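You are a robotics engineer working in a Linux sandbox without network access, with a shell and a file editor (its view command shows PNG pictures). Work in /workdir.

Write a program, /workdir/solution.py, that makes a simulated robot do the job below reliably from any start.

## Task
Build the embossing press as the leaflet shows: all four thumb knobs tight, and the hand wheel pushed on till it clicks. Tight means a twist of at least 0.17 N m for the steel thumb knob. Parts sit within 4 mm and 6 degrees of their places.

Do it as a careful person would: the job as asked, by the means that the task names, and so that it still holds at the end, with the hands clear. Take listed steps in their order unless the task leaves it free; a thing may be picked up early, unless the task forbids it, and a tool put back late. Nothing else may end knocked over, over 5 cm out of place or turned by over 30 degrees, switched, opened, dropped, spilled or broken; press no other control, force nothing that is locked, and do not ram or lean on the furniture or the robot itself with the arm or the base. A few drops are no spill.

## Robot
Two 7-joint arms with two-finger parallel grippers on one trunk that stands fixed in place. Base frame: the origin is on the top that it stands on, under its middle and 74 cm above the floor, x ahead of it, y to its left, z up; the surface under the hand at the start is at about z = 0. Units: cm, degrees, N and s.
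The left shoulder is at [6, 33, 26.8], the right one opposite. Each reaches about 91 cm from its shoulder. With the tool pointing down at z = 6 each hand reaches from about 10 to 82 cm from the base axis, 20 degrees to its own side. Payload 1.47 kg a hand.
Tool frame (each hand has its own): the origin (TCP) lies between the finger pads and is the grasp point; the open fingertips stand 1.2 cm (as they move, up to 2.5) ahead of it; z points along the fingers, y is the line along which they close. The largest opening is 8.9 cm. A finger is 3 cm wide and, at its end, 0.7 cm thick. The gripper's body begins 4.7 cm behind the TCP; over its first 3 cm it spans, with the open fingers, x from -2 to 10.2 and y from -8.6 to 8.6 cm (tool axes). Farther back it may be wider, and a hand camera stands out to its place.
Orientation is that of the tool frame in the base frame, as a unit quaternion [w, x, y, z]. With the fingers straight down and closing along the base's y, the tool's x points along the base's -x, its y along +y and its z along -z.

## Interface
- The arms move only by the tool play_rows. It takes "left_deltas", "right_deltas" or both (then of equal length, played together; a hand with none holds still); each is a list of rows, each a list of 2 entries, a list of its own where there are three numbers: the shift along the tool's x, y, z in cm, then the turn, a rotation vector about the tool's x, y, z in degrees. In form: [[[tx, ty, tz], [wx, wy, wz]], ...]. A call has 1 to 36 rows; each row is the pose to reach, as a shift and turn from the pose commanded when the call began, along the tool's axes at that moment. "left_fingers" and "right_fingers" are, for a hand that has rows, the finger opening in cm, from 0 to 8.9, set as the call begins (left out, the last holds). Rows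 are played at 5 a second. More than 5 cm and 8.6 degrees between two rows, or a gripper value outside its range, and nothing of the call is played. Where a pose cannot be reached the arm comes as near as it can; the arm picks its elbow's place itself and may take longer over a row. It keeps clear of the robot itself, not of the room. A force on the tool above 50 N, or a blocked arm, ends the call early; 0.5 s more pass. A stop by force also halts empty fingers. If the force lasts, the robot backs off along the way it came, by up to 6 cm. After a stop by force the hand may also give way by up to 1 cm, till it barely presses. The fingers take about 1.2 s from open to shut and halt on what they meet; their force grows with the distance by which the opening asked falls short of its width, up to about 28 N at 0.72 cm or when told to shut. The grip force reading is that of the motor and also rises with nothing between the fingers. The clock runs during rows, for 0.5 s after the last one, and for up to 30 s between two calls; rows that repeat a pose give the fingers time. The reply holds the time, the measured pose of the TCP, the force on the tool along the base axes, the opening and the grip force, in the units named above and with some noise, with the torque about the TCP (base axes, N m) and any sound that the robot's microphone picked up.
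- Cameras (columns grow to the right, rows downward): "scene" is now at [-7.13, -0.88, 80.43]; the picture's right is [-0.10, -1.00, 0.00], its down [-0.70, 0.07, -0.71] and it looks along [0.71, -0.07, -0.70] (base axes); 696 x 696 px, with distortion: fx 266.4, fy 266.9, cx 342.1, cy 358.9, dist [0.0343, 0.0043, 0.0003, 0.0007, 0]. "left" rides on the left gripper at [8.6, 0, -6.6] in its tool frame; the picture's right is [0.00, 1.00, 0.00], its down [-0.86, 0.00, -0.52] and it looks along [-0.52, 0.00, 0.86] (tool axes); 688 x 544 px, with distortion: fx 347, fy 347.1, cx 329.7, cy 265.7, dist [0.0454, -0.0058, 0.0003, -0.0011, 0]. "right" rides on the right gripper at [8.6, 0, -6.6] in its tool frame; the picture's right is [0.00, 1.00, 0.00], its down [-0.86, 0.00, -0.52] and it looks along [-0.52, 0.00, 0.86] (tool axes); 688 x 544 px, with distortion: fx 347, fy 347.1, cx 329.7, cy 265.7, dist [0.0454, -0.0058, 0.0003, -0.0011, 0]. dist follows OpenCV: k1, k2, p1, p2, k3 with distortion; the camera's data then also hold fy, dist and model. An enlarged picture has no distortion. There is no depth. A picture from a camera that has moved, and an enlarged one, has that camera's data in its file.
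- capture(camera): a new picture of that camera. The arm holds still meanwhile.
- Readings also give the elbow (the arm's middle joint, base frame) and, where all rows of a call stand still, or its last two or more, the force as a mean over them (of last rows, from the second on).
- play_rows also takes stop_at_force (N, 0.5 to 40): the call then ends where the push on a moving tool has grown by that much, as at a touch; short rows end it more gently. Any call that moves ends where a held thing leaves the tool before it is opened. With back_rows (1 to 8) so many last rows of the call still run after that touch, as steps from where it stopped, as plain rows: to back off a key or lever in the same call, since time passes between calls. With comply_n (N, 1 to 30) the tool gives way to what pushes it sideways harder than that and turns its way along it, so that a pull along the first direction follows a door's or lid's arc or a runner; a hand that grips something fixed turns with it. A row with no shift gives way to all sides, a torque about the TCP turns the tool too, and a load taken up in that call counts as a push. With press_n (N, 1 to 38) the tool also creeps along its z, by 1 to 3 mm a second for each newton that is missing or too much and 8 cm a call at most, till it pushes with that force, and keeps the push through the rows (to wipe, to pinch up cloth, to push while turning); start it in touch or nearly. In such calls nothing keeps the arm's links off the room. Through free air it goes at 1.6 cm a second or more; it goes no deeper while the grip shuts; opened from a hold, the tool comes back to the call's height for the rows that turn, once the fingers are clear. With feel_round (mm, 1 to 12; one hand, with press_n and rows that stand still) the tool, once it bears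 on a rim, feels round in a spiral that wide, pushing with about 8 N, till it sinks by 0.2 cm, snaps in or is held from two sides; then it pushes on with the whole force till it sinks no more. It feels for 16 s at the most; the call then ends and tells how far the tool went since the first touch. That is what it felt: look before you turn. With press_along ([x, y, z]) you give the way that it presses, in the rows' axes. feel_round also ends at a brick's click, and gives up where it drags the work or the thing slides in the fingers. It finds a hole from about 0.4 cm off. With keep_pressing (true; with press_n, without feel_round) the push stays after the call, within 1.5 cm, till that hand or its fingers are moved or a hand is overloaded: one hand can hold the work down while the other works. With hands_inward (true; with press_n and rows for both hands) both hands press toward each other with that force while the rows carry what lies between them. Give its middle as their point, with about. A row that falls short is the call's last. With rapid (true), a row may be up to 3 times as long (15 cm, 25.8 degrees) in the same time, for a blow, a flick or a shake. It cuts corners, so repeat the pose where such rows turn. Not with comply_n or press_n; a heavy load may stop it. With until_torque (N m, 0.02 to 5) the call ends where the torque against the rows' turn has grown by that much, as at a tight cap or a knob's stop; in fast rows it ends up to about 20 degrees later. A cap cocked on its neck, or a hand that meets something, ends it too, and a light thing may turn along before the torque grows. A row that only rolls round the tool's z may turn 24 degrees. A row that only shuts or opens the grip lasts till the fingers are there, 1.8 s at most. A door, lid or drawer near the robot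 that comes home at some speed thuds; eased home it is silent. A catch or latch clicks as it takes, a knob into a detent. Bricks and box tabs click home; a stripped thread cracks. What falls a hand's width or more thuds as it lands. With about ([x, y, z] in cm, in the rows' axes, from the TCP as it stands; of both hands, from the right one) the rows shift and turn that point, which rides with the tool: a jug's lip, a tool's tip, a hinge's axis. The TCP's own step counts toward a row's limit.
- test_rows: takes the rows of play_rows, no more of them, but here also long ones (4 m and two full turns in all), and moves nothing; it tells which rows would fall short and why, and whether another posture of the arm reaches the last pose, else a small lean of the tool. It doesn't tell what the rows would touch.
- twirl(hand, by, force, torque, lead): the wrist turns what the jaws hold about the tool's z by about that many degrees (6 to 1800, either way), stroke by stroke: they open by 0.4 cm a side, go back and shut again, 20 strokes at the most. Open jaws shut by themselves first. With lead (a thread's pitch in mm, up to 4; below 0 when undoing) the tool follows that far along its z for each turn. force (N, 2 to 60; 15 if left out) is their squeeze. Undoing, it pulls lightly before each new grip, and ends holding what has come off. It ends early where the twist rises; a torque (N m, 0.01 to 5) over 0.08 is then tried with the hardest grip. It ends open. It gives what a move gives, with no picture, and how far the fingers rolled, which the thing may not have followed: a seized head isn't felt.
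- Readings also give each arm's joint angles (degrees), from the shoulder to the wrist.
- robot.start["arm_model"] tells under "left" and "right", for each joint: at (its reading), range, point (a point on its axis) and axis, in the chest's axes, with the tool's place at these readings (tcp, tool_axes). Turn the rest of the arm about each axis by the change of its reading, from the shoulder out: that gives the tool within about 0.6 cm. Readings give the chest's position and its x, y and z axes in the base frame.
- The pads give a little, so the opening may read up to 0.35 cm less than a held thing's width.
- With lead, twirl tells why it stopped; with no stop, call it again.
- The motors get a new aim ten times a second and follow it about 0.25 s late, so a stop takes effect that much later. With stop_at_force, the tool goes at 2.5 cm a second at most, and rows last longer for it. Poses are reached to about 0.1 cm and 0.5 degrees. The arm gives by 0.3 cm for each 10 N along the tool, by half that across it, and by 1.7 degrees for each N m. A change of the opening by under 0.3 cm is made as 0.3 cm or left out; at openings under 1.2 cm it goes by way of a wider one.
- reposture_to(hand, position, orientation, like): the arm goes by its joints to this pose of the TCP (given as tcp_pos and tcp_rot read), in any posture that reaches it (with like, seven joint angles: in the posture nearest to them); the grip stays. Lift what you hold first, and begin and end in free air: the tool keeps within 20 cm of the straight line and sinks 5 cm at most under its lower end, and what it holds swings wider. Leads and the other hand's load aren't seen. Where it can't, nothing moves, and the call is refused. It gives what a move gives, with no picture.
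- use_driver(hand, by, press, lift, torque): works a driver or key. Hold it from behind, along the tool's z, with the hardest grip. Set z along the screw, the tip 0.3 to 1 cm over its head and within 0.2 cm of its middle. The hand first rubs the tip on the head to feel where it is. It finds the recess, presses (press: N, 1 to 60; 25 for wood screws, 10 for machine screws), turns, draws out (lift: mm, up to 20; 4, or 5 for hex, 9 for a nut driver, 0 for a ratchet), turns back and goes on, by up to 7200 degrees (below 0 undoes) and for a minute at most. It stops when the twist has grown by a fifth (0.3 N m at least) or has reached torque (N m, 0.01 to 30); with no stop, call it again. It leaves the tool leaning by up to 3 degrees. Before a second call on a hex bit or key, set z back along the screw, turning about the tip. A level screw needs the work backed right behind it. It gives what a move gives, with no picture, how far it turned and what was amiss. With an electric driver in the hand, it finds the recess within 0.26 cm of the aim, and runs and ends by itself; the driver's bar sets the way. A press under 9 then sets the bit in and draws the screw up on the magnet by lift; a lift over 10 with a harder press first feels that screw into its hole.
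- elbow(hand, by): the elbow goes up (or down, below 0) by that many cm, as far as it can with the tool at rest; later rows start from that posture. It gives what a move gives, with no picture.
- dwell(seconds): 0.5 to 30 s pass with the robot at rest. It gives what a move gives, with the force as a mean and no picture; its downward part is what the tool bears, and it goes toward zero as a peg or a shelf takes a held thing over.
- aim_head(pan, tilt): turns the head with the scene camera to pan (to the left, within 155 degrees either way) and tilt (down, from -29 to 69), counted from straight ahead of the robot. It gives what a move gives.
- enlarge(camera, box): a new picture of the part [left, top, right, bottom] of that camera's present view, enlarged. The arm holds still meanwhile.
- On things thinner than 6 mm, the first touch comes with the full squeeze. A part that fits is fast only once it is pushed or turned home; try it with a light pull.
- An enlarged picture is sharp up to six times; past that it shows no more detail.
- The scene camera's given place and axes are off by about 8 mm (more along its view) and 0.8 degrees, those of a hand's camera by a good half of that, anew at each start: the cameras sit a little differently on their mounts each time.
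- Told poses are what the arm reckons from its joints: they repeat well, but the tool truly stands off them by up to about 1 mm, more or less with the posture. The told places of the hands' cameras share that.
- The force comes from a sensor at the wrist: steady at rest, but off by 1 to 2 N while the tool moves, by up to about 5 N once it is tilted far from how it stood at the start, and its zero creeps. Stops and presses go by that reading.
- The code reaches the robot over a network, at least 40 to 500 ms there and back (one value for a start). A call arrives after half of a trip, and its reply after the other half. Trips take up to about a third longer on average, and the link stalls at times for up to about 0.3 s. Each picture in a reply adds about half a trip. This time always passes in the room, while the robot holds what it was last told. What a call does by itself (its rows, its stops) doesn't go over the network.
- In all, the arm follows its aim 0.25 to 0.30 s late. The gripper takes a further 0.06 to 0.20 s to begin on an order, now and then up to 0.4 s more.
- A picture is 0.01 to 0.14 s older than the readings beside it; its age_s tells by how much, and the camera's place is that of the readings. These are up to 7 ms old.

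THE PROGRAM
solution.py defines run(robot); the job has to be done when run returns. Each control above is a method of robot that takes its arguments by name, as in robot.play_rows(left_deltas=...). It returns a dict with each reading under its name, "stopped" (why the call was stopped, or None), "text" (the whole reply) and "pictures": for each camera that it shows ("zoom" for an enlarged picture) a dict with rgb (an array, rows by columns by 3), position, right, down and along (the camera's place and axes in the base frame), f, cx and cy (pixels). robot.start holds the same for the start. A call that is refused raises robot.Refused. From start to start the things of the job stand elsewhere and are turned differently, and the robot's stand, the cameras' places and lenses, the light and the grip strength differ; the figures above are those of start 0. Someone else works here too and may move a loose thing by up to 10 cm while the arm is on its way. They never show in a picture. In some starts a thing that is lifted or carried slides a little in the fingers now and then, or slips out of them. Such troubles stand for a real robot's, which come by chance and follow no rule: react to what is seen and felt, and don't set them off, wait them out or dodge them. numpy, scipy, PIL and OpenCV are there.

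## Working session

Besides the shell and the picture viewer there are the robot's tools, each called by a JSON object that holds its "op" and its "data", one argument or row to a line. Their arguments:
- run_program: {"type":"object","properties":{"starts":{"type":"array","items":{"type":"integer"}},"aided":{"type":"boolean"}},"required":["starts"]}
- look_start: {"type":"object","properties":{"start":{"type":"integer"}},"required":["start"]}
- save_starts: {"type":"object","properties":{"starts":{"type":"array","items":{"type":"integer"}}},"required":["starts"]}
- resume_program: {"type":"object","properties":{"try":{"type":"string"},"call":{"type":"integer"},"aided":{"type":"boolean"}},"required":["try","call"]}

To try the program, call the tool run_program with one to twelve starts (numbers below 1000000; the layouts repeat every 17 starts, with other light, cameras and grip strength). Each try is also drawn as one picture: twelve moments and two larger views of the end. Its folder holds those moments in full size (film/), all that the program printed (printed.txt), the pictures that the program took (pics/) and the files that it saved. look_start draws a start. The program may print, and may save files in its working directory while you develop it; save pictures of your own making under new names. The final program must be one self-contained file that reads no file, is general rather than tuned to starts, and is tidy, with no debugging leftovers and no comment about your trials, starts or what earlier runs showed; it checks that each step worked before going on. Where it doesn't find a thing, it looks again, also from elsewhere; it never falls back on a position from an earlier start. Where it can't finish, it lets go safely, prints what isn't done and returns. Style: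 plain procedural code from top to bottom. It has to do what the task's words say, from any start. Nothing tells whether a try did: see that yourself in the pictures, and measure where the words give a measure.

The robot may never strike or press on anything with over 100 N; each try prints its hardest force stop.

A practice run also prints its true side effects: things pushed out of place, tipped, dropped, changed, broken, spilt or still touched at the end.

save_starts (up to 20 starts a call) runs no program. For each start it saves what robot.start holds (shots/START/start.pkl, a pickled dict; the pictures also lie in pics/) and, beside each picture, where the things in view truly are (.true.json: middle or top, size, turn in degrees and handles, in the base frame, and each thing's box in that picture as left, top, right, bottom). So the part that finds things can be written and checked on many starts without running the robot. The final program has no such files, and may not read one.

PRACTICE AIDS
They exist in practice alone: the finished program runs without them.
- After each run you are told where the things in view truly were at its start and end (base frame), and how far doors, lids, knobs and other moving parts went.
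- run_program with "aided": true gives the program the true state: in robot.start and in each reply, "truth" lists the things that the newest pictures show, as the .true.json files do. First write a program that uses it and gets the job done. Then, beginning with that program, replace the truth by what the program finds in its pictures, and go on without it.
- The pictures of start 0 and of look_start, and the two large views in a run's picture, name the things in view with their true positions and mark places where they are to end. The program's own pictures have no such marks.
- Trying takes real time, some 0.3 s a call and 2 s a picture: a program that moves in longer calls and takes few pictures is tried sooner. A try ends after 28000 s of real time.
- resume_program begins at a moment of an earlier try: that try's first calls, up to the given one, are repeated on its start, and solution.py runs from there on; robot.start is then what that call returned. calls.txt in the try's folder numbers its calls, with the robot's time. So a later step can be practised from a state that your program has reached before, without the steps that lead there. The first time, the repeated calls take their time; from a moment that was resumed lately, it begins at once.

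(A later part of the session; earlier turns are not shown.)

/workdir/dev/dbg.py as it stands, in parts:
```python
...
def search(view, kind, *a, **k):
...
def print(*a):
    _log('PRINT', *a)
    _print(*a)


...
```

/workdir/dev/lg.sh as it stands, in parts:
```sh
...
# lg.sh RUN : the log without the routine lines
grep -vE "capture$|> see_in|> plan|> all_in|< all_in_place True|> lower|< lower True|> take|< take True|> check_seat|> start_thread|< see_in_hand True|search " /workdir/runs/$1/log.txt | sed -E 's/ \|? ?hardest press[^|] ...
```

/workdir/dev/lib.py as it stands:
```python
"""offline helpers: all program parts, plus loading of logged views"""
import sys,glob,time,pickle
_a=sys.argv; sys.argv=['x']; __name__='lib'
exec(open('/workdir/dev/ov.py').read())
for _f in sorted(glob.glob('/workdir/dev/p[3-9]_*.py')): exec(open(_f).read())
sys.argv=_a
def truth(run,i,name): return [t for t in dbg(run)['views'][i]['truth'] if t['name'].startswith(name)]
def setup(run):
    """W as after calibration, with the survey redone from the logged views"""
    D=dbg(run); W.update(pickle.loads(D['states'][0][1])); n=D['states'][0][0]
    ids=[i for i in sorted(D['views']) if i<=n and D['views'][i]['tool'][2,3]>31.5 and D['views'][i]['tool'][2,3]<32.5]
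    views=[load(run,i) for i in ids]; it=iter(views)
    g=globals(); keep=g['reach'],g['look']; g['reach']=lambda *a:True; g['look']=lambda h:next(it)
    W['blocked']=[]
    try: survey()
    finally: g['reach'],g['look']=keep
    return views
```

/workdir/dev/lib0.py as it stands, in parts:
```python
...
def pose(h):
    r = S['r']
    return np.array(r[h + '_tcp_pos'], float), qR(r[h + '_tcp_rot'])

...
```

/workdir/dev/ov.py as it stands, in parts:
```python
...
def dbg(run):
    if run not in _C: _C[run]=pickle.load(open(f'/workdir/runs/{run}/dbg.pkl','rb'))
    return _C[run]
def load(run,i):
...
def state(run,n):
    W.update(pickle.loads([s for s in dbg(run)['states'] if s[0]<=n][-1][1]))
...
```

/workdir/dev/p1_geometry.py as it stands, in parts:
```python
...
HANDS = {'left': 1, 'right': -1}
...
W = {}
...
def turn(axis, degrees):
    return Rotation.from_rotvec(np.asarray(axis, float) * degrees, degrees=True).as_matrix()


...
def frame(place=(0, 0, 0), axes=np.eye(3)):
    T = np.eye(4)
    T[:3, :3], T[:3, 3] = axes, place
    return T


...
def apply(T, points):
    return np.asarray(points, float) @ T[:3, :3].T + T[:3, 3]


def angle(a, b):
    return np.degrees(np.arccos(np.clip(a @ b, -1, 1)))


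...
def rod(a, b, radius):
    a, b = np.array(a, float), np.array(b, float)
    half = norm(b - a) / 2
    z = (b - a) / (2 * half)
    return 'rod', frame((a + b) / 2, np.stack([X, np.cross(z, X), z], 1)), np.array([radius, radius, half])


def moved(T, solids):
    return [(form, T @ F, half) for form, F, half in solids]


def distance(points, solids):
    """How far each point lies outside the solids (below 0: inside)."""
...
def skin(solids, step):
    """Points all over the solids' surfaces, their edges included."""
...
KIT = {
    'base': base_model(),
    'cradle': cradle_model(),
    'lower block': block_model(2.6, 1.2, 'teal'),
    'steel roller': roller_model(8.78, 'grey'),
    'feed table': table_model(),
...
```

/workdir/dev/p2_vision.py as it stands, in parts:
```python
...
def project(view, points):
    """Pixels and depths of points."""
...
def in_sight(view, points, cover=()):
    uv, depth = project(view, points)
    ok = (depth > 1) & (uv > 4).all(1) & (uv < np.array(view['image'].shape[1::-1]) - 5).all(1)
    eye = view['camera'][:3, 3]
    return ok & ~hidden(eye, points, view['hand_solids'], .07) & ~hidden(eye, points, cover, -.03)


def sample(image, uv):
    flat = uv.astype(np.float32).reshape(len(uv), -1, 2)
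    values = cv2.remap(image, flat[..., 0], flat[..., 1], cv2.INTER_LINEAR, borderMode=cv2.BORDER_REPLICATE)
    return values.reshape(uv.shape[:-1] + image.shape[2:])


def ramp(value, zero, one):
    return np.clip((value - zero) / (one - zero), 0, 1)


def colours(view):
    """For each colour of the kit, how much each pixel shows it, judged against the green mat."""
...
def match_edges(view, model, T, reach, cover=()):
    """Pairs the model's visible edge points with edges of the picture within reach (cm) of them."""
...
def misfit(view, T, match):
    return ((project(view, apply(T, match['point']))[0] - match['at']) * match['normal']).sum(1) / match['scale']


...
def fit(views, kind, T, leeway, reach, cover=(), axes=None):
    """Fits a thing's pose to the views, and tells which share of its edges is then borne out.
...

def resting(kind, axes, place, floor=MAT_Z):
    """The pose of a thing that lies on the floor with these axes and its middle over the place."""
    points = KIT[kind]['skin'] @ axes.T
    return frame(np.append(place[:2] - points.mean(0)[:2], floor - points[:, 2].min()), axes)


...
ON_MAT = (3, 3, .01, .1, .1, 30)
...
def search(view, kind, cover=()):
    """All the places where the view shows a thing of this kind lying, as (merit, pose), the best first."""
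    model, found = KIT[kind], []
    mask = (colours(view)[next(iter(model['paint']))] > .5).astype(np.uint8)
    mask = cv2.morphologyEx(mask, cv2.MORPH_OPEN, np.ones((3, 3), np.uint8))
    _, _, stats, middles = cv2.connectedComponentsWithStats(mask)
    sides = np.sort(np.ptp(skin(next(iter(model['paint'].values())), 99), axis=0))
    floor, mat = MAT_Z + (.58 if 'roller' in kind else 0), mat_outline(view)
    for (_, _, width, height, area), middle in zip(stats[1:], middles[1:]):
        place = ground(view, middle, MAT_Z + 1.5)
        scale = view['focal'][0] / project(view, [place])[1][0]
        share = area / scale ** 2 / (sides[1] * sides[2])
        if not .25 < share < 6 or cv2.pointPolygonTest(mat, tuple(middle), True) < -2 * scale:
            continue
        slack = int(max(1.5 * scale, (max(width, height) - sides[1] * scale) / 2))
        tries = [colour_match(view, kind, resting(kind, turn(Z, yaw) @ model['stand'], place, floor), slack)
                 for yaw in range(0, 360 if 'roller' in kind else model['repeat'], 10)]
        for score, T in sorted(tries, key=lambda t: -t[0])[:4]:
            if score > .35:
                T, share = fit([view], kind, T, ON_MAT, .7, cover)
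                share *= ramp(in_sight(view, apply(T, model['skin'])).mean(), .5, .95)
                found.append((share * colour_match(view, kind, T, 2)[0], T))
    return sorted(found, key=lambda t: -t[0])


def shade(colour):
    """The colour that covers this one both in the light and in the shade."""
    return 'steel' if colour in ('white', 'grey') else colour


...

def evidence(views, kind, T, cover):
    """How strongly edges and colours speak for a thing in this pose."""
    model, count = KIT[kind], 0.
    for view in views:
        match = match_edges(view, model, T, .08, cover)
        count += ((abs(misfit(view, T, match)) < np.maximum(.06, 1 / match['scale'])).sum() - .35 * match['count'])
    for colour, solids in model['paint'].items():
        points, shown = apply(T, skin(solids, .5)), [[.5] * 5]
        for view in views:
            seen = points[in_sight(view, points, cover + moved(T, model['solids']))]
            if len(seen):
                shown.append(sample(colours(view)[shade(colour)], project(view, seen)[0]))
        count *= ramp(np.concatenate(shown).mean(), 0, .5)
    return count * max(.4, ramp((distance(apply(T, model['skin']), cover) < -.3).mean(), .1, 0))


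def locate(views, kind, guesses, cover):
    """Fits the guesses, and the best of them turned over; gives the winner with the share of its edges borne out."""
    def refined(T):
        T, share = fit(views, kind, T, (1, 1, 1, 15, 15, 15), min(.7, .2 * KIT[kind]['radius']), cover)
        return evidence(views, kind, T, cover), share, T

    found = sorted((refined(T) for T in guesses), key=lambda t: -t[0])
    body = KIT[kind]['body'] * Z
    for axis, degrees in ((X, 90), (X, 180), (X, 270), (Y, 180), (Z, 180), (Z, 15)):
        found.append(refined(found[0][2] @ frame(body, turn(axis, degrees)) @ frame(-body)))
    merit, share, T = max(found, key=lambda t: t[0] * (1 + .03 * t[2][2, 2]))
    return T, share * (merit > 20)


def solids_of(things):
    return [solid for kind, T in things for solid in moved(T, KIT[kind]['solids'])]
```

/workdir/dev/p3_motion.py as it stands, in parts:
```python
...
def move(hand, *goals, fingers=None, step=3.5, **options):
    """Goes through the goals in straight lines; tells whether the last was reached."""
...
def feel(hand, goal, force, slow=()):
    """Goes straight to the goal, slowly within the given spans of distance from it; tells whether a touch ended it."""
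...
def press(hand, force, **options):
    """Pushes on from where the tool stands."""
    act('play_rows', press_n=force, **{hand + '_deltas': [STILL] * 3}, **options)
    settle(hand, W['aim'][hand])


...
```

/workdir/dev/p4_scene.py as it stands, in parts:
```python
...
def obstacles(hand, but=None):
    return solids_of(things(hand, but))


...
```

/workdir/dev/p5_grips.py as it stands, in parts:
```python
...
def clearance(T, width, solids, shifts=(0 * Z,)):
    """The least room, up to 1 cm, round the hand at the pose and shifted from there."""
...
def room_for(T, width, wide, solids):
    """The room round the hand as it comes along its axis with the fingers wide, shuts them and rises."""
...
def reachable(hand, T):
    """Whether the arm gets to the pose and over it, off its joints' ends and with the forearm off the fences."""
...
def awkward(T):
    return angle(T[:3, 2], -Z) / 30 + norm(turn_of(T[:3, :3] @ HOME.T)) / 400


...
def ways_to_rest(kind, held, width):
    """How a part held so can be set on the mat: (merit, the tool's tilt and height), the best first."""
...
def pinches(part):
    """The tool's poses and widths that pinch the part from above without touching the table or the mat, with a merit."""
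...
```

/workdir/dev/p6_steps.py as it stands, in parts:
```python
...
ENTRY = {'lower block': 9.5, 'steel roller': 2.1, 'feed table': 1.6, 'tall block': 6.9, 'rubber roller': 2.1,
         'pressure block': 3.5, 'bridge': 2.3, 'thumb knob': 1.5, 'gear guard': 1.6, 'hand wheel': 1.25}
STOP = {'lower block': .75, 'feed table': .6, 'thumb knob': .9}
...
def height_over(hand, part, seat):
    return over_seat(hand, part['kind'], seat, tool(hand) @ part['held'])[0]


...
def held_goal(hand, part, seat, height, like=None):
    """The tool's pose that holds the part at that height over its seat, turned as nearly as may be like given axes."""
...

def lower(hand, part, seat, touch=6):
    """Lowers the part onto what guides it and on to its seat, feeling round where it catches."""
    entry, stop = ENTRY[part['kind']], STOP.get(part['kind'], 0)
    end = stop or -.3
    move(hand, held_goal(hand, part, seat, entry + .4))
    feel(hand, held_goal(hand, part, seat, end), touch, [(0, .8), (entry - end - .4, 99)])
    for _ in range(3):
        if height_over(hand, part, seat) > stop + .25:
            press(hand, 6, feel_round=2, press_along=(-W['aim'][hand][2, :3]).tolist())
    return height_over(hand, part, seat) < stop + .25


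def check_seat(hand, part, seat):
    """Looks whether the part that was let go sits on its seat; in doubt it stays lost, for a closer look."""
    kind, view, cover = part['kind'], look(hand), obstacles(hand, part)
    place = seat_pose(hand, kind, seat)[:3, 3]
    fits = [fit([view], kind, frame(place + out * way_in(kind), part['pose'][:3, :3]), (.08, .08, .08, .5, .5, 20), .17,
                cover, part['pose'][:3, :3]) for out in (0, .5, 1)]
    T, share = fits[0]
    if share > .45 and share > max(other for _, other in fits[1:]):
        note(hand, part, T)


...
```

```bash
cd /workdir/dev; cat ov.py; grep -E "search (38|40|42|44|36|39) .*roller|< survey" /workdir/runs/017_start30/log.txt | cut -c1-400; ls /workdir/runs | tr '\n' ' '
```

```text
"""ov.py RUN cols [crop] ids... : overlays of logged fits on the pictures of those calls"""
import sys,pickle,glob,os
from PIL import Image
_d='/workdir/dev/'
exec(open(_d+'p1_geometry.py').read()+open(_d+'p2_vision.py').read())
np.set_printoptions(precision=2,suppress=True,linewidth=200)
def draw(view,items,up=1):
    im=cv2.resize(np.clip((view['image']/16)**2,0,255).astype(np.uint8),None,fx=up,fy=up,interpolation=cv2.INTER_CUBIC)
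    for k,T in items:
        p,t=outline(KIT[k],apply(inv(T),view['camera'][:3,3])); p=apply(T,p); p=p[in_sight(view,p)] if len(p) else p
        for u in (project(view,p)[0]+.5)*up-.5: cv2.circle(im,(int(round(u[0]*16)),int(round(u[1]*16))),12,(255,255,0) if k!='base' else (255,80,80),-1,cv2.LINE_AA,4)
    return im
_C={}
def dbg(run):
    if run not in _C: _C[run]=pickle.load(open(f'/workdir/runs/{run}/dbg.pkl','rb'))
    return _C[run]
def load(run,i):
    D=dbg(run); v=D['views'][i]
    fs=sorted(glob.glob(f'/workdir/runs/{run}/pics/*_{v["hand"]}.png')+glob.glob(f'/workdir/runs/{run}/pics/*_zoom.png'))
    import json
    def same(f):
        j=json.load(open(f[:-4]+'.json')); return norm(np.array(j['position'])-v['picture']['position'])<.005 and abs(j['f']-v['picture']['f'])<.1 and abs(j.get('age_s',0)-v['picture'].get('age_s',0))<1e-4
    f=min([f for f in fs if same(f)],key=lambda f:abs(int(os.path.basename(f).split('_')[0])-i))
    W.setdefault('mount',{})[v['hand']]=v['mount']; W.setdefault('mat',{})
    o=make_view(dict(v['picture'],rgb=np.array(Image.open(f).convert('RGB'))),v['hand'],v['tool'],v['width']); o['id']=i
    return o
def state(run,n):
    W.update(pickle.loads([s for s in dbg(run)['states'] if s[0]<=n][-1][1]))
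def sheet(ims,cols,out='/workdir/v/a.png'):
    ims=list(ims)+[0*ims[0]]*(-len(ims)%cols)
    cv2.imwrite(out,np.vstack([np.hstack(ims[i:i+cols]) for i in range(0,len(ims),cols)])[...,::-1])
if __name__=='__main__':
    run,cols=sys.argv[1],int(sys.argv[2]); a=sys.argv[3:]; ims=[]
    crop='crop' in a; raw='raw' in a
    for i in [int(x) for x in a if x.isdigit()]:
        v=load(run,i); best={}
        for ids,k,T,s in dbg(run)['fits']:
            if i in ids and s>=best.get(k,(0,0))[1]: best[k]=(T,s)
        im=draw(v,[] if raw else [(k,T) for k,(T,s) in best.items()],2 if crop else 1)
        if crop: im=im[400:944,316:1004].copy()
        cv2.putText(im,f'{i} '+' '.join(f'{k} {s:.2f}' for k,(T,s) in best.items()),(5,20),0,.6,(255,255,255),2); ims.append(im)
    sheet(ims,cols)
  search 38 steel roller 0.24 [58.6  8.6  3.9] [  -0.  127. -127.] | 0.17 [58.  26.3  3.9] [-68.  72. -72.] | 0.16 [52.3 26.4  3.9] [-67. -72.  72.] | 0.14 [55.7 26.4  3.9] [-70. -68.  68.]
  search 38 rubber roller 0.15 [55.7 32.6  3.9] [-70. -69.  69.]
  search 42 steel roller 0.47 [ 44.  -24.5   3.9] [  -1.  127. -127.] | 0.26 [58.5 -4.5  3.9] [-90.   0.  -0.] | 0.15 [ 44.  -26.5   3.9] [  -7. -124.  124.] | 0.14 [ 57.8 -22.4   3.9] [-72.  66. -66.]
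  search 42 rubber roller 0.56 [ 37.  -24.4   3.9] [-90.   0.  -0.] | 0.15 [42.2  9.6  3.9] [-69. -69.  69.]
< survey hand wheel [55.1 37.9  1.5] [ 0.  0. 15.] ; feed table [57.2  9.5  1.5] [-0.  0.  0.] ; bridge [36.  25.6  1.5] [ 0.  0. -0.] ; feed table [57.  -5.5  1.5] [  0.  -0. 180.] ; tall block [55.1 26.6  1.5] [0. 0. 0.] ; pressure block [55.2 32.6  1.5] [   0.   -0. -180.] ; thumb knob [45.6 29.8  1.5] [-0. -0. -4.] ; lower block [ 55.  -16.5   1.5] [   0.    0. -180.] ; thumb knob [45.6 24.2  
002_start1 003_start0 004_start0 005_start0 006_start0 007_start12 007_start3 007_start4 007_start9 008_start0 009_start0 010_start0 011_start0 012_start0 013_start0 014_start0 015_start17 015_start18 015_start22 015_start26 015_start29 015_start30 016_start34 016_start35 016_start36 016_start38 016_start43 016_start46 017_start22 017_start26 017_start30 017_start46 
```

```bash
cd /workdir/dev; python3 ov.py 017_start30 2 raw 38 42; python3 - <<'E'
import pickle
D=pickle.load(open('/workdir/runs/017_start30/dbg.pkl','rb'))
print(sorted(D['views'])[:30])
for t in D['views'][42]['truth']:
    if 'roller' in t['name']: print(t)
E
```

```text
[3, 6, 9, 11, 13, 16, 18, 20, 23, 25, 27, 30, 32, 34, 38, 42, 45, 48, 55, 57, 63, 68, 71, 78, 80, 86, 91, 94, 102, 104]
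{'name': 'steel roller', 'centre': [44.1, -25.2, 3.9], 'size': [3.3, 3.3, 18.9], 'yaw': 180.0, 'tilt': 90, 'foot_top_z': [2.0, 5.8]}
{'name': 'rubber roller', 'centre': [37.1, -24.4, 3.9], 'size': [3.3, 3.3, 20.5], 'yaw': 180.0, 'tilt': 90, 'foot_top_z': [2.0, 5.8]}
```

View /workdir/v/a.png

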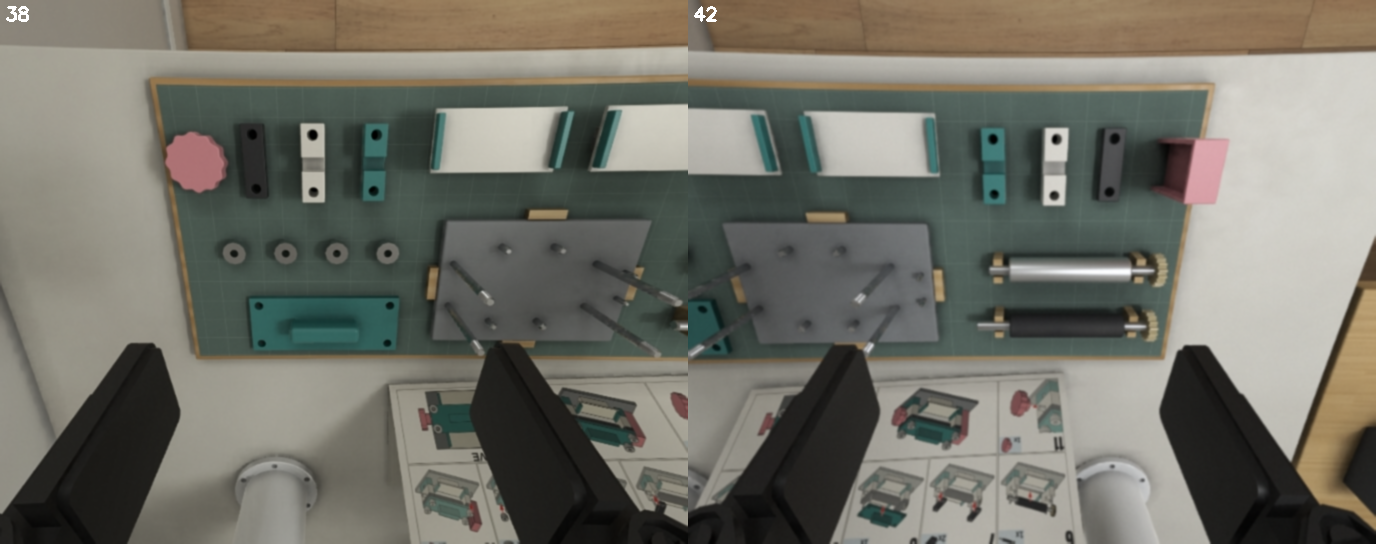

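```bash
cd /workdir/dev; cat > r1.py <<'E'
exec(open('/workdir/dev/lib.py').read())
GEAR=skin([rod((0,0,-10),(0,0,-9.2),1.6)],.3)
def gear(view,kind,T):
    P=apply(T,GEAR); ok=in_sight(view,P,moved(T,KIT[kind]['solids'][:2]))&(((view['camera'][:3,3]-P)*(P-apply(T,(0,0,-9.6)))).sum(1)>0)
    return (sample(colours(view)['wood'],project(view,P[ok])[0]).mean() if ok.sum()>10 else -1), ok.sum()
for run in ['015_start17','015_start18','015_start29','016_start34','016_start35','016_start36','016_start38','016_start43','017_start22','017_start26','017_start30','017_start46']:
    W['mat']={}; state(run,999); D=dbg(run)
    ids=[i for i in sorted(D['views']) if 31.5<D['views'][i]['tool'][2,3]<32.5 and i<60]
    out=[]
    for i in ids[:2]:
        if D['views'][i]['hand']!='right': continue
        v=load(run,i)
        for kind in ('steel roller','rubber roller'):
            f=search(v,kind)
            if f:
                m,T=f[0]; out.append(f"{i} {kind[:3]} m{m:.2f} dir{T[1,2]:.0f} {gear(v,kind,T)[0]:.2f}/{gear(v,kind,T@frame(axes=turn(X,180)))[0]:.2f}")
    seen=set()
    for ids,kind,T,s in D['fits']:
        if 'roller' in kind and ids[0] not in seen:
            seen.add(ids[0]); v=load(run,ids[0]); out.append(f"{ids[0]}{kind[0]} {gear(v,kind,T)[0]:.2f}/{gear(v,kind,T@frame(axes=turn(X,180)))[0]:.2f}")
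    print(run,' | '.join(out))
E
python3 r1.py 2>&1 | tail -20
```

```text
015_start17 42 ste m0.71 dir1 0.92/0.00 | 42 rub m0.64 dir1 0.90/0.00 | 89s 0.00/0.13 | 92s 0.00/-1.00 | 99s 0.00/-1.00 | 101s 0.00/-1.00 | 106s 0.00/0.00 | 213r 0.00/0.13 | 216r 0.00/-1.00 | 223r 0.00/-1.00 | 225r 0.00/-1.00 | 230r 0.00/0.00
015_start18 
015_start29 42 ste m0.57 dir1 0.94/0.00 | 42 rub m0.59 dir1 0.94/0.00 | 90s 0.00/0.07 | 93s 0.00/-1.00 | 100s 0.00/-1.00 | 102s 0.00/-1.00 | 107s 0.00/0.00 | 198r 0.00/0.14 | 201r 0.00/-1.00 | 208r 0.00/-1.00 | 210r 0.00/-1.00 | 215r 0.00/0.00
016_start34 41 ste m0.63 dir1 0.92/0.00 | 41 rub m0.59 dir1 0.88/0.00 | 90s 0.00/0.12 | 93s 0.00/-1.00 | 204r 0.00/0.10 | 207r 0.00/-1.00
016_start35 40 ste m0.71 dir1 0.92/0.00 | 40 rub m0.64 dir1 0.92/0.00 | 88s 0.00/0.08 | 91s 0.00/-1.00 | 98s 0.00/-1.00 | 100s 0.00/-1.00 | 105s 0.00/0.00 | 198r 0.00/0.12 | 201r 0.00/-1.00
016_start36 40 ste m0.71 dir1 0.95/0.00 | 40 rub m0.60 dir1 0.91/0.00 | 89s 0.00/0.10 | 92s 0.00/-1.00 | 192r 0.00/0.02 | 195r 0.00/-1.00
016_start38 42 ste m0.71 dir1 0.93/0.00 | 42 rub m0.63 dir1 0.89/0.00 | 90s 0.00/0.16 | 93s 0.00/-1.00 | 100s 0.00/-1.00 | 102s 0.00/-1.00 | 107s 0.00/0.00 | 204r 0.00/0.13 | 207r 0.00/-1.00
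016_start43 41 ste m0.55 dir1 0.93/0.00 | 41 rub m0.68 dir1 0.94/0.00 | 88s 0.00/0.12 | 91s 0.00/-1.00 | 98s 0.00/-1.00 | 100s 0.00/-1.00 | 106s 0.00/0.00 | 230r 0.00/0.14 | 233r 0.00/-1.00 | 240r 0.00/-1.00 | 242r 0.00/-1.00 | 247r 0.00/0.00
017_start22 40 ste m0.47 dir1 0.93/0.00 | 40 rub m0.62 dir1 0.94/0.00 | 89s 0.91/0.19 | 92s 0.85/0.52 | 99s 0.09/0.00 | 101s 0.88/0.00 | 106s 1.00/0.00 | 198r 0.73/0.01 | 201r 0.93/-1.00 | 209r 1.00/-1.00 | 211r 0.99/0.00 | 216r 1.00/0.00
017_start26 40 ste m0.58 dir1 0.93/0.00 | 40 rub m0.59 dir1 0.92/0.00 | 88s 0.71/0.15 | 91s 0.65/0.49 | 98s 0.75/0.00 | 100s 0.89/0.00 | 105s 0.84/0.00
017_start30 42 ste m0.47 dir-1 0.00/0.92 | 42 rub m0.56 dir1 0.93/0.00 | 91s 0.05/-1.00 | 94s 0.33/-1.00 | 102s 0.03/-1.00 | 104s 0.29/-1.00 | 109s 0.17/-1.00 | 222r 0.77/0.02 | 225r 0.94/0.28 | 232r 0.85/0.00 | 234r 0.91/0.00 | 239r 0.70/0.00
017_start46 42 ste m0.47 dir1 0.93/0.00 | 42 rub m0.58 dir1 0.92/0.00 | 90s 0.92/0.15 | 93s 0.72/0.50 | 100s 0.37/0.00 | 102s 0.66/0.00 | 107s 0.99/0.00 | 199r 0.69/0.01 | 202r 0.93/-1.00 | 209r 0.73/-1.00 | 211r 0.74/-1.00 | 216r 0.76/0.00
```

```bash
cd /workdir/dev; python3 - <<'E'
import re
s=open('p2_vision.py').read()
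old=s[s.index("def evidence("):s.index("def locate(")]
new='''def evidence(views, kind, T, cover):
    """How strongly edges and colours speak for a thing in this pose."""
    model, count = KIT[kind], 0.
    for view in views:
        match = match_edges(view, model, T, .08, cover)
        count += (abs(misfit(view, T, match)) < np.maximum(.06, 1 / match['scale'])).sum() - .35 * match['count']
    sunk = (distance(apply(T, model['skin']), cover) < -.3).mean()
    return count * in_its_colours(views, kind, T, cover) * max(.4, ramp(sunk, .1, 0))


'''
s=s.replace(old,new)
s=s.replace('''def resting(kind,''','''def in_its_colours(views, kind, T, cover):
    """From 0 to 1: whether each painted piece of a thing in this pose shows its colour."""
    model, merit = KIT[kind], 1.
    for colour, solids in model['paint'].items():
        points, shown = apply(T, skin(solids, .5)), [[.5] * 5]
        for view in views:
            seen = points[in_sight(view, points, list(cover) + moved(T, model['solids']))]
            if len(seen):
                shown.append(sample(colours(view)[shade(colour)], project(view, seen)[0]))
        merit *= ramp(np.concatenate(shown).mean(), 0, .5)
    return merit


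def resting(kind,''')
s=s.replace('''        for score, T in sorted(tries, key=lambda t: -t[0])[:4]:
            if score > .35:
                T, share = fit([view], kind, T, ON_MAT, .7, cover)
                share *= ramp(in_sight(view, apply(T, model['skin'])).mean(), .5, .95)
''','''        for score, T in sorted(tries, key=lambda t: -t[0])[:6]:
            if score > .35:
                T, share = fit([view], kind, T, ON_MAT, .7, cover)
                share *= ramp(in_sight(view, apply(T, model['skin'])).mean(), .5, .95) * in_its_colours([view], kind, T, ())
''')
open('p2_vision.py','w').write(s)
E
cat > r2.py <<'E'
exec(open('/workdir/dev/lib.py').read())
for run in ['015_start17','015_start29','016_start34','016_start35','016_start36','016_start38','016_start43','017_start22','017_start26','017_start30','017_start46']:
    t=time.process_time(); views=setup(run)
    print(run,len(views),f'{time.process_time()-t:.0f}s',[ (p['kind'][:3],p['pose'][1,2].round(1)) for p in W['parts'] if 'roller' in p['kind']],[p['kind'] for p in W['parts'] if p['lost']])
    found = sorted([(round(merit,2), kind[:7]) for view in views for kind in ('steel roller','rubber roller','base') for merit, T in search(view, kind)[:1]])[::-1]
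    print('   ',found)
E
python3 r2.py 2>&1 | tail -30
```

```text
015_start17 2 9s [('ste', np.float64(1.0)), ('rub', np.float64(1.0))] []
    [(np.float64(0.71), 'steel r'), (np.float64(0.64), 'rubber '), (np.float64(0.55), 'base'), (np.float64(0.53), 'base'), (np.float64(0.12), 'steel r'), (np.float64(0.09), 'rubber ')]
015_start29 2 9s [('rub', np.float64(1.0)), ('ste', np.float64(1.0))] []
    [(np.float64(0.59), 'rubber '), (np.float64(0.57), 'steel r'), (np.float64(0.55), 'base'), (np.float64(0.54), 'base'), (np.float64(0.13), 'steel r'), (np.float64(0.08), 'rubber ')]
016_start34 2 11s [('ste', np.float64(1.0)), ('rub', np.float64(1.0))] []
    [(np.float64(0.63), 'steel r'), (np.float64(0.59), 'rubber '), (np.float64(0.56), 'base'), (np.float64(0.5), 'base'), (np.float64(0.12), 'steel r'), (np.float64(0.08), 'rubber ')]
016_start35 2 11s [('ste', np.float64(1.0)), ('rub', np.float64(1.0))] []
    [(np.float64(0.71), 'steel r'), (np.float64(0.64), 'rubber '), (np.float64(0.61), 'base'), (np.float64(0.51), 'base'), (np.float64(0.11), 'steel r'), (np.float64(0.09), 'rubber ')]
016_start36 2 11s [('ste', np.float64(1.0)), ('rub', np.float64(1.0))] []
    [(np.float64(0.71), 'steel r'), (np.float64(0.6), 'rubber '), (np.float64(0.59), 'base'), (np.float64(0.52), 'base'), (np.float64(0.12), 'steel r'), (np.float64(0.08), 'rubber ')]
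016_start38 2 10s [('ste', np.float64(1.0)), ('rub', np.float64(1.0))] []
    [(np.float64(0.71), 'steel r'), (np.float64(0.63), 'rubber '), (np.float64(0.57), 'base'), (np.float64(0.56), 'base'), (np.float64(0.13), 'steel r'), (np.float64(0.08), 'rubber ')]
016_start43 2 10s [('rub', np.float64(1.0)), ('ste', np.float64(1.0))] []
    [(np.float64(0.68), 'rubber '), (np.float64(0.59), 'base'), (np.float64(0.55), 'steel r'), (np.float64(0.52), 'base'), (np.float64(0.1), 'steel r'), (np.float64(0.07), 'rubber ')]
017_start22 2 10s [('rub', np.float64(1.0)), ('ste', np.float64(1.0))] []
    [(np.float64(0.62), 'rubber '), (np.float64(0.59), 'base'), (np.float64(0.52), 'base'), (np.float64(0.47), 'steel r'), (np.float64(0.12), 'steel r'), (np.float64(0.08), 'rubber ')]
017_start26 2 11s [('rub', np.float64(1.0)), ('ste', np.float64(1.0))] []
    [(np.float64(0.59), 'rubber '), (np.float64(0.59), 'base'), (np.float64(0.58), 'steel r'), (np.float64(0.53), 'base'), (np.float64(0.12), 'steel r'), (np.float64(0.07), 'rubber ')]
017_start30 2 11s [('rub', np.float64(1.0)), ('ste', np.float64(1.0))] []
    [(np.float64(0.58), 'base'), (np.float64(0.56), 'rubber '), (np.float64(0.49), 'base'), (np.float64(0.46), 'steel r'), (np.float64(0.11), 'steel r'), (np.float64(0.08), 'rubber ')]
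017_start46 2 10s [('rub', np.float64(1.0)), ('ste', np.float64(1.0))] []
    [(np.float64(0.58), 'rubber '), (np.float64(0.57), 'base'), (np.float64(0.52), 'base'), (np.float64(0.47), 'steel r'), (np.float64(0.12), 'steel r'), (np.float64(0.07), 'rubber ')]
```

```bash
cd /workdir/dev; for r in 017_start22 017_start30; do echo == $r; grep -A9 "> lower lower block" /workdir/runs/$r/log.txt | grep -E "^ *#|lower" | sed -E 's/ j\[.*el\[[^]]*\]//; s/ \|? ?hardest press[^|]*\| stops so far: [0-9]+//; s/\[ +/[/g; s/ +/ /g' | cut -c1-330 | head -20; done
```

```text
== 017_start22
 > lower lower block
 #56 t120 r deltas=2 -> [41.59 -14.52 16.73] rel[-0.2 -0.6 0.3] F[0.1 0.1 0. ] M[-0.02 0.02 0. ] w2.21 g23.9 e[0.01 0.03 -0.01]
 #57 t123 r force=6 deltas=27 -> [41.59 -14.48 14.67] rel[-0.2 -0.6 0.3] F[-0.2 0.1 -0.1] M[-0.04 0.02 0. ] w2.21 g24.2 e[0.01 0.07 7.08] | stopped in row 10 (right hand): FORCE
 #58 t146 r n=6 deltas=3 round=2 along=[-0.01, -0.0, 1.0] -> [41.41 -14.64 7.49] rel[0.2 -1.8 -0.3] F[4. 6.2 2.1] M[0.17 -0.16 0.17] w2.21 g24.2 e[-0.12 -0.1 -7.18] | the right tool went since the first touch: [-0.17, -0.14, -0.05]
 < lower True lost False seat None
 #59 t148 r deltas=3 fingers=3.2 -> [41.4 -14.65 7.49] rel[0.2 -1.8 -0.3] F[-0.1 -0.2 0.4] M[0. -0.02 0. ] w3.16 g0.1 e[-0.16 -0.09 -0. ]
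 #60 t150 r deltas=6 -> [40.99 -15.06 14.18] rel[0.3 -1.4 -0.3] F[-0.1 0. 0. ] M[-0.01 -0.01 0.01] w3.16 g0.0 e[-0.35 -0.49 -0.31]
 > check_seat lower block
 #61 r capture
 fit [61] lower block share 0.86 [41.55 -14.67 2.71] r[0.29 -0.98 -0.13] moved [0. -0.05 0.02] [0.09 0.34 0.36] err[0.03 0.02 0.01] true yaw 90.0 tilt 0
 > lower lower block
 #79 t182 l deltas=2 -> [41.39 1.01 17.09] rel[-0.3 -0.7 0.3] F[-0.2 0.1 -0.4] M[-0.01 -0.04 0.01] w2.21 g24.9 e[-0.02 -0.02 -0.06]
 #80 t184 l force=6 deltas=27 -> [41.45 0.98 15.1 ] rel[-0.3 -0.7 0.3] F[-0.2 -0.2 0.3] M[0.07 -0.03 0.01] w2.21 g25.0 e[0.04 -0.05 7.1 ] | stopped in row 10 (left hand): FORCE
 #81 t194 l n=6 deltas=3 round=2 along=[-0.02, -0.0, 1.0] -> [41.39 1.09 7.4 ] rel[-1.1 -1.5 -0.2] F[-0.5 -0.2 0.4] M[0.03 -0.08 0.02] w2.21 g25.1 e[0.06 0.06 -7.7 ] | the left tool went since the first touch: [-0.07, 0.12, -7.7] | stopped in row 3 (left hand): it sank and bears again, or is held from two sides; the commanded po
 < lower True lost False seat None
 #82 t196 l deltas=3 fingers=3.2 -> [41.39 1.1 7.4 ] rel[-1.1 -1.5 -0.2] F[-0.3 0.3 0. ] M[-0.01 -0.05 0.01] w3.16 g0.0 e[-0.04 0.07 -0. ]
 #83 t198 l deltas=6 -> [41.24 1.18 14.42] rel[-1.1 -1.5 -0.2] F[-0.1 0. -0.3] M[0.01 -0.03 0.01] w3.16 g0.1 e[-0.07 0.01 0.02]
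 > check_seat lower block
 #84 l capture
 fit [84] lower block share 0.75 [41.5 1.01 2.7 ] r[-0.84 -0.26 0.25] moved [0.07 -0.03 0. ] [0.22 0.32 0.24] err[-0.11 0.03 -0. ] true yaw 90.0 tilt 0
== 017_start30
 > lower lower block
 #58 t113 r deltas=2 -> [41.49 -4.62 16.68] rel[-0. -0.3 0. ] F[-0.2 0.3 -0.4] M[-0.03 -0.04 -0.01] w2.2 g24.0 e[-0.01 -0.04 -0.02]
 #59 t116 r force=6 deltas=27 -> [41.5 -4.56 14.65] rel[-0. -0.3 0.1] F[-0.7 -0.1 -0.5] M[0. -0.04 -0.01] w2.2 g23.6 e[0. 0.02 7.1 ] | stopped in row 10 (right hand): FORCE
 #60 t139 r n=6 deltas=3 round=2 along=[-0.01, 0.0, 1.0] -> [41.37 -4.7 7.39] rel[1.1 -1.7 0.6] F[-0.9 3.9 -0.1] M[0.04 -0.12 -0.11] w2.2 g24.2 e[-0.1 -0.11 -7.26] | the right tool went since the first touch: [-0.11, -0.17, -0.06]
 < lower True lost False seat None
 #61 t141 r deltas=3 fingers=3.2 -> [41.38 -4.7 7.39] rel[1.1 -1.8 0.5] F[0. 0.2 0.1] M[-0.03 -0.01 -0.01] w3.15 g0.0 e[-0.1 -0.1 -0. ]
 #62 t143 r deltas=6 -> [41.28 -5.06 14.4 ] rel[1. -1.4 -0.3] F[-0.2 0.2 -0.1] M[-0.03 -0.03 -0.01] w3.15 g0.1 e[0.01 -0.32 0.01]
 > check_seat lower block
 #63 r capture
 fit [63] lower block share 0.76 [41.49 -4.55 2.72] r[1.7 1.62 -179.96] moved [0.02 0.01 0.03] [0. 0.33 -0.51] err[-0.03 0.02 0.02] true yaw 90.0 tilt 0
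 > lower lower block
 #81 t172 l deltas=2 -> [41.65 10.97 16.79] rel[-0.1 0. -0.3] F[-0.1 0.1 -0.6] M[-0.02 -0.01 0.02] w2.2 g23.1 e[-0.04 0. -0. ]
 #82 t175 l force=6 deltas=27 -> [41.69 10.96 14.68] rel[-0.1 0. -0.3] F[0. -0.2 -0.7] M[0.02 0.04 0.02] w2.2 g22.8 e[0. -0.01 7.04] | stopped in row 10 (left hand): FORCE
 #83 t198 l n=6 deltas=3 round=2 along=[-0.0, -0.0, 1.0] -> [41.53 11.03 7.42] rel[-0.5 -2.2 1. ] F[-5.5 -0.9 7.6] M[-0.06 -0.43 0.06] w2.2 g22.4 e[-0.16 0.07 -7.26] | the left tool went since the first touch: [-0.15, 0.08, -0.09]
 < lower True lost False seat None
 #84 t200 l deltas=3 fingers=3.2 -> [41.51 11.03 7.42] rel[-0.6 -2.3 1. ] F[0.2 0.1 0. ] M[-0.02 0.04 0.02] w3.15 g0.1 e[-0.15 0.05 -0. ]
 #85 t202 l deltas=6 -> [41.44 11.26 14.14] rel[-0.2 -1.3 0.6] F[0. -0.4 -0.4] M[0.05 0. 0.01] w3.15 g0.1 e[0.05 0.27 -0.27]
 > check_seat lower block
 #86 l capture
 fit [86] lower block share 0.81 [41.63 11.04 2.72] r[3.36 -0.72 -178.82] moved [0.01 0. 0.02] [0. 0.01 -0.08] err[0.08 0.05 0.02] true yaw 91.0 tilt 0
```

```bash
cd /workdir/dev; python3 - <<'E'
s=open('p6_steps.py').read()
old=s[s.index("def lower("):s.index("def check_seat(")]
new='''def lower(hand, part, seat, touch=6):
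    """Lowers the part onto what guides it and on to its seat, feeling round where it gets no farther."""
    entry, stop = ENTRY[part['kind']], STOP.get(part['kind'], 0)
    end = stop or -.3
    move(hand, held_goal(hand, part, seat, entry + .4))
    for _ in range(5):
        before = height_over(hand, part, seat)
        feel(hand, held_goal(hand, part, seat, end), touch, [(0, .8), (entry - end - .4, 99)])
        if height_over(hand, part, seat) > max(stop + .25, before - .3):
            press(hand, 6, feel_round=2, press_along=(-W['aim'][hand][2, :3]).tolist())
        if height_over(hand, part, seat) < stop + .25:
            return True
    return False


'''
s=s.replace(old,new)
open('p6_steps.py','w').write(s)
E
cat > g1.py <<'E'
exec(open('/workdir/dev/lib.py').read())
run,n,kind=sys.argv[1],int(sys.argv[2]),sys.argv[3]
state(run,n)
parts=[p for p in W['parts'] if p['kind']==kind and p['seat'] is None]
part=max(parts,key=lambda p:angle(p['pose'][:3,2],Z))
print(part['pose'].round(2), 'down in part', (-part['pose'][2,:3]).round(2), 'lowest',apply(part['pose'],KIT[kind]['skin'])[:,2].min())
import collections
c=collections.Counter(); rows=[]; solids=obstacles('left')+W['fences']
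for merit,T,width in pinches(part):
    held=inv(T)@part['pose']; rests=ways_to_rest(kind,held,width)
    c[width,round(rests[0][0]/10) if rests else None]+=1
    if rests: rows.append((merit+rests[0][0]-awkward(T),T,width,rests[0]))
print(c)
rows.sort(key=lambda t:-t[0])
for m,T,w,r in rows[:12]:
    print(f'{m:.1f} w{w} tilt {angle(T[:3,2],-Z):.0f} rest tilt {angle(r[1][:3,2],-Z):.0f} clr {clearance(T,w+.3,solids):.2f} own {clearance(T,w+.3,solids_of([(kind,part["pose"])])):.2f} room {room_for(T,w,min(w+1.4,8.9),solids):.2f}', [reachable(h,T) for h in HANDS], T[:3,3], T[:3,2], T[:3,0])
E
grep -E "> attempt|> find|< find" /workdir/runs/017_start26/log.txt | sed -n 4,10p | cut -c1-200; python3 g1.py 017_start26 129 'feed table'; grep -E "> attempt|> find|< find" /workdir/runs/017_start46/log.txt | sed -n 13,19p| cut -c1-200; python3 g1.py 017_start46 344 'thumb knob'
```

```text
> attempt feed table (-4.6, 0, 0) STATE 105
> find feed table STATE 118
< find seat None [57.5  19.69  2.39] r[-0.12 60.08 -0.05] tilt 60 err[-0.09 -0.01 -0.01] true yaw 90.0 tilt 60
> attempt feed table (-4.6, 0, 0) STATE 129
> find feed table STATE 144
< find seat None [54.93 22.87  2.39] r[ 0.   60.14  0.01] tilt 60 err[-0.16 -0.03 -0.02] true yaw 90.0 tilt 60
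> attempt feed table (-4.6, 0, 0) STATE 155
[[ 0.5  -0.    0.87 57.5 ]
 [-0.    1.    0.   19.69]
 [-0.87 -0.    0.5   2.39]
 [ 0.    0.    0.    1.  ]] down in part [ 0.87  0.   -0.5 ] lowest 1.5
Counter({(0.6, 2): 1638, (0.6, 1): 1078, (8, 1): 157, (8, 2): 68, (0.6, None): 12, (8, None): 1})
18.9 w8 tilt 0 rest tilt 60 clr -0.30 own -0.30 room 0.00 [True, False] [59.64 19.69  3.54] [ 0. -0. -1.] [1. 0. 0.]
18.8 w0.6 tilt 0 rest tilt 60 clr -0.18 own -0.18 room 0.00 [True, False] [61.06 14.2   5.32] [ 0. -0. -1.] [1. 0. 0.]
18.8 w0.6 tilt 0 rest tilt 60 clr -0.18 own -0.18 room 0.00 [True, False] [61.06 14.2   5.92] [ 0. -0. -1.] [1. 0. 0.]
18.8 w0.6 tilt 0 rest tilt 60 clr -0.18 own -0.18 room 0.00 [True, False] [61.06 25.2   5.29] [ 0. -0. -1.] [1. 0. 0.]
18.8 w0.6 tilt 0 rest tilt 60 clr -0.18 own -0.18 room 0.00 [True, False] [61.06 25.2   5.89] [ 0. -0. -1.] [1. 0. 0.]
18.8 w0.6 tilt 0 rest tilt 60 clr -0.17 own -0.17 room 0.00 [True, False] [60.31 14.2   6.62] [ 0. -0. -1.] [1. 0. 0.]
18.8 w0.6 tilt 0 rest tilt 60 clr -0.18 own -0.18 room 0.00 [True, False] [60.31 14.2   7.22] [ 0. -0. -1.] [1. 0. 0.]
18.8 w0.6 tilt 0 rest tilt 60 clr -0.17 own -0.17 room 0.00 [True, False] [60.31 25.2   6.59] [ 0. -0. -1.] [1. 0. 0.]
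18.8 w0.6 tilt 0 rest tilt 60 clr -0.18 own -0.18 room 0.00 [True, False] [60.31 25.2   7.19] [ 0. -0. -1.] [1. 0. 0.]
18.8 w0.6 tilt 0 rest tilt 60 clr -0.18 own -0.18 room 0.00 [True, False] [61.81 14.2   4.62] [ 0. -0. -1.] [1. 0. 0.]
18.8 w0.6 tilt 0 rest tilt 60 clr -0.18 own -0.18 room 0.00 [True, False] [61.8  25.2   4.59] [ 0. -0. -1.] [1. 0. 0.]
18.7 w0.6 tilt 10 rest tilt 50 clr -0.20 own -0.20 room 0.00 [True, False] [61.21 14.2   5.3 ] [-0.17 -0.   -0.98] [ 0.98 -0.   -0.17]
> find thumb knob STATE 309
< find seat (-2.6, -7.8, 8) [38.82  5.37 10.8 ] r[  -0.45   -0.81 -126.21] tilt 1 err[-0.08 -0.02  0.15] true yaw 128.0 tilt 0
> attempt thumb knob (2.6, -7.8, 8) STATE 321
> find thumb knob STATE 333
< find seat None [44.43 30.65  3.21] r[178.36 -22.54   0.91] tilt 179 err[-0.06  0.04 -0.04] true yaw -127.0 tilt 180
> attempt thumb knob (2.6, -7.8, 8) STATE 344
> find thumb knob STATE 359
[[ 0.97 -0.25  0.01 44.43]
 [-0.25 -0.97 -0.01 30.65]
 [ 0.01  0.   -1.    3.21]
 [ 0.    0.    0.    1.  ]] down in part [-0.01 -0.    1.  ] lowest 1.5
Counter({(2.42, 0): 76})
0.2 w2.42 tilt 0 rest tilt 1 clr 0.17 own 0.17 room 0.24 [True, False] [44.44 30.65  4.25] [-0. -0. -1.] [ 0.97 -0.25 -0.  ]
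0.2 w2.42 tilt 0 rest tilt 0 clr 0.16 own 0.17 room 0.23 [True, False] [44.43 30.66  4.25] [ 0.   -0.01 -1.  ] [0.96 0.27 0.  ]
0.1 w2.42 tilt 0 rest tilt 1 clr 0.17 own 0.17 room 0.24 [True, False] [44.43 30.64  4.25] [ 0.  0. -1.] [ 0.71 -0.7  -0.  ]
0.1 w2.42 tilt 1 rest tilt 0 clr 0.15 own 0.17 room 0.22 [True, False] [44.42 30.66  4.25] [ 0.01 -0.01 -1.  ] [0.7  0.71 0.  ]
0.1 w2.42 tilt 0 rest tilt 0 clr 0.06 own 0.17 room 0.00 [True, False] [44.42 30.64  4.25] [ 0.01  0.   -1.  ] [ 0.27 -0.96 -0.  ]
0.1 w2.42 tilt 1 rest tilt 0 clr 0.15 own 0.17 room 0.22 [True, False] [44.42 30.65  4.25] [ 0.01 -0.   -1.  ] [ 0.25  0.97 -0.  ]
0.0 w2.42 tilt 0 rest tilt 1 clr 0.15 own 0.15 room 0.24 [True, False] [43.86 30.8   4.25] [-0. -0. -1.] [ 0.97 -0.25 -0.  ]
0.0 w2.42 tilt 0 rest tilt 1 clr 0.15 own 0.15 room 0.24 [True, False] [45.02 30.5   4.25] [-0. -0. -1.] [ 0.97 -0.25 -0.  ]
0.0 w2.42 tilt 0 rest tilt 0 clr 0.15 own 0.15 room 0.23 [True, False] [43.86 30.5   4.25] [ 0.   -0.01 -1.  ] [0.96 0.27 0.  ]
0.0 w2.42 tilt 0 rest tilt 0 clr 0.15 own 0.15 room 0.23 [True, False] [45.01 30.82  4.25] [ 0.   -0.01 -1.  ] [0.96 0.27 0.  ]
-0.0 w2.42 tilt 1 rest tilt 0 clr 0.04 own 0.17 room 0.00 [True, False] [44.42 30.65  4.25] [ 0.01 -0.   -1.  ] [-0.25 -0.97  0.  ]
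-0.0 w2.42 tilt 0 rest tilt 0 clr 0.16 own 0.17 room 0.23 [True, False] [44.42 30.64  4.25] [ 0.01  0.   -1.  ] [-0.27  0.96  0.  ]
```

```bash
cd /workdir/dev; cat > g2.py <<'E'
exec(open('/workdir/dev/lib.py').read())
for run in ('017_start26','017_start22'):
    state(run,100); print(run,W['middle'])
    for hand in HANDS:
      for x,y in ((48,22),(56,22),(40,30)):
        row=[]
        for lean in (45,60):
            s=''
            for phi in range(0,360,30):
                d=turn(Z,phi*HANDS[hand])@X  # hand comes from d
                z=-d*np.sin(np.radians(lean))-Z*np.cos(np.radians(lean)); yy=np.cross(Z,d); c=''
                for sg in (1,-1):
                    xx=np.cross(sg*yy,z); T=frame((x,W['middle']+y*HANDS[hand],4),np.stack([xx,sg*yy,z],1))
                    ok=reachable(hand,T) and clearance(T,3,W['fences'],[0*Z,-6.5*z])>.1
                    c+=('U' if xx[2]>0 else 'd') if ok else '.'
                s+=c+' '
            row.append(s)
        print(hand[0],x,y,' | '.join(row))
E
python3 g2.py; for r in 22 26 30 46; do grep -B2 "left the tool" /workdir/runs/017_start$r/log.txt | grep "#" | sed -E 's/ rel.*w([0-9.]+) g.*el\[[^]]*\]/ w\1/' | cut -c1-220 | head -3; done
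```

```text
017_start26 12.800052859129377
l 48 22 .. .. .. .. .. .. .. .. .. .. .. ..  | .. .. .. .. .. .. .. .. .. .. .. .. 
l 56 22 .. .. .. .. .. .. .. .. .. .. .. ..  | .. .. .. .. .. .. .. .. .. .. .. .. 
l 40 30 .. .. .. .. .. .. .. .. .. .. .. ..  | .. .. .. .. .. .. .. .. .. .. .. .. 
r 48 22 .. .. .. .. .. .. .. .. .. .. .. ..  | .. .. .. .. .. .. .. .. .. .. .. .. 
r 56 22 .. .. .. .. .. .. .. .. .. .. .. ..  | .. .. .. .. .. .. .. .. .. .. .. .. 
r 40 30 .. .. .. .. .. .. .. .. .. .. .. ..  | .. .. .. .. .. .. .. .. .. .. .. .. 
017_start22 -6.706096767281453
l 48 22 .. .. .. .. .. .. .. .. .. .. .. ..  | .. .. .. .. .. .. .. .. .. .. .. .. 
l 56 22 .. .. .. .. .. .. .. .. .. .. .. ..  | .. .. .. .. .. .. .. .. .. .. .. .. 
l 40 30 .. .. .. .. .. .. .. .. .. .. .. ..  | .. .. .. .. .. .. .. .. .. .. .. .. 
r 48 22 .. .. .. .. .. .. .. .. .. .. .. ..  | .. .. .. .. .. .. .. .. .. .. .. .. 
r 56 22 .. .. .. .. .. .. .. .. .. .. .. ..  | .. .. .. .. .. .. .. .. .. .. .. .. 
r 40 30 .. .. .. .. .. .. .. .. .. .. .. ..  | .. .. .. .. .. .. .. .. .. .. .. .. 
  #225 t476 r  force=12 deltas=5 -> [ 55.09 -38.61   6.68] w7.2 e[-0.04  0.03  0.08]
  #226 t478 r  deltas=9 -> [ 54.64 -37.94  17.12] w6.27 e[  6.3  -11.32  -0.08] | stopped in row 5 (right hand): the held thing left the tool; the commanded pose is now the measured one
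  #115 t227 l  force=12 deltas=4 -> [56.95 19.56  9.38] w5.6 e[0.   0.05 0.02]
  #116 t229 l  deltas=8 -> [51.95 17.97 19.64] w4.72 e[5.05 1.64 0.08] | heard: thud | stopped in row 6 (left hand): the held thing left the tool; the commanded pose is now the measured one
  #183 t371 l  force=12 deltas=5 -> [55.11 26.58  8.97] w2.2 e[0.02 0.01 0.07]
  #184 t373 l  deltas=7 -> [48.3  18.91 19.11] w1.33 e[-0.06  0.1   0.01] | heard: thud | stopped in row 7 (left hand): the held thing left the tool; the commanded pose is now the measured one
  #330 t710 l  force=12 deltas=5 -> [45.45 34.14  7.57] w2.44 e[ 0.05 -0.02  0.02]
  #331 t711 l  deltas=10 -> [45.31 31.79 17.76] w1.51 e[0.34 7.2  0.02] | heard: thud | stopped in row 5 (left hand): the held thing left the tool; the commanded pose is now the measured one
```

```bash
cd /workdir/dev; sed -i 's/HANDS\[hand\],4),np.stack/HANDS[hand],6),np.stack/' g2.py; python3 g2.py
```

```text
017_start26 12.800052859129377
l 48 22 .d .d Ud Ud Ud Ud .. Ud Ud Ud Ud .d  | .. .. .. U. U. U. .. .. U. U. U. .. 
l 56 22 .d .d Ud Ud Ud Ud .. Ud Ud Ud Ud Ud  | .. .. U. U. U. U. .. U. U. U. U. .. 
l 40 30 .d .d .d .. Ud U. .. .. Ud Ud Ud Ud  | .. .. .. .. .. .. .. .. U. U. U. U. 
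r 48 22 .d Ud Ud Ud Ud .. U. Ud Ud Ud Ud .d  | .. U. U. U. U. .. .. U. U. U. U. .. 
r 56 22 .. Ud Ud Ud Ud .. U. Ud Ud Ud .. ..  | .. U. U. U. U. .. U. U. U. U. .. .. 
r 40 30 .d Ud Ud Ud Ud .. .. U. Ud Ud .d .d  | .. U. U. U. .. .. .. .. U. U. .. .. 
017_start22 -6.706096767281453
l 48 22 .d Ud Ud Ud Ud .. .d Ud Ud Ud Ud .d  | .. U. U. U. U. .. .. U. U. U. U. .. 
l 56 22 .. Ud Ud Ud Ud .. .d Ud Ud Ud Ud ..  | .. U. U. U. U. .. .. U. U. U. .. .. 
l 40 30 .d .d Ud .. Ud .. .. U. Ud Ud Ud .d  | .. .. .. .. .. .. .. .. U. U. .. .. 
r 48 22 .d .d Ud Ud Ud Ud .. Ud Ud Ud Ud .d  | .. .. U. U. U. .. .. U. U. U. U. .. 
r 56 22 .d .d Ud Ud Ud Ud .. Ud Ud Ud Ud .d  | .. .. U. U. U. U. .. U. U. U. U. .. 
r 40 30 .d .d .d Ud Ud .. .. .. Ud Ud Ud .d  | .. .. .. .. U. .. .. .. U. U. U. .. 
```

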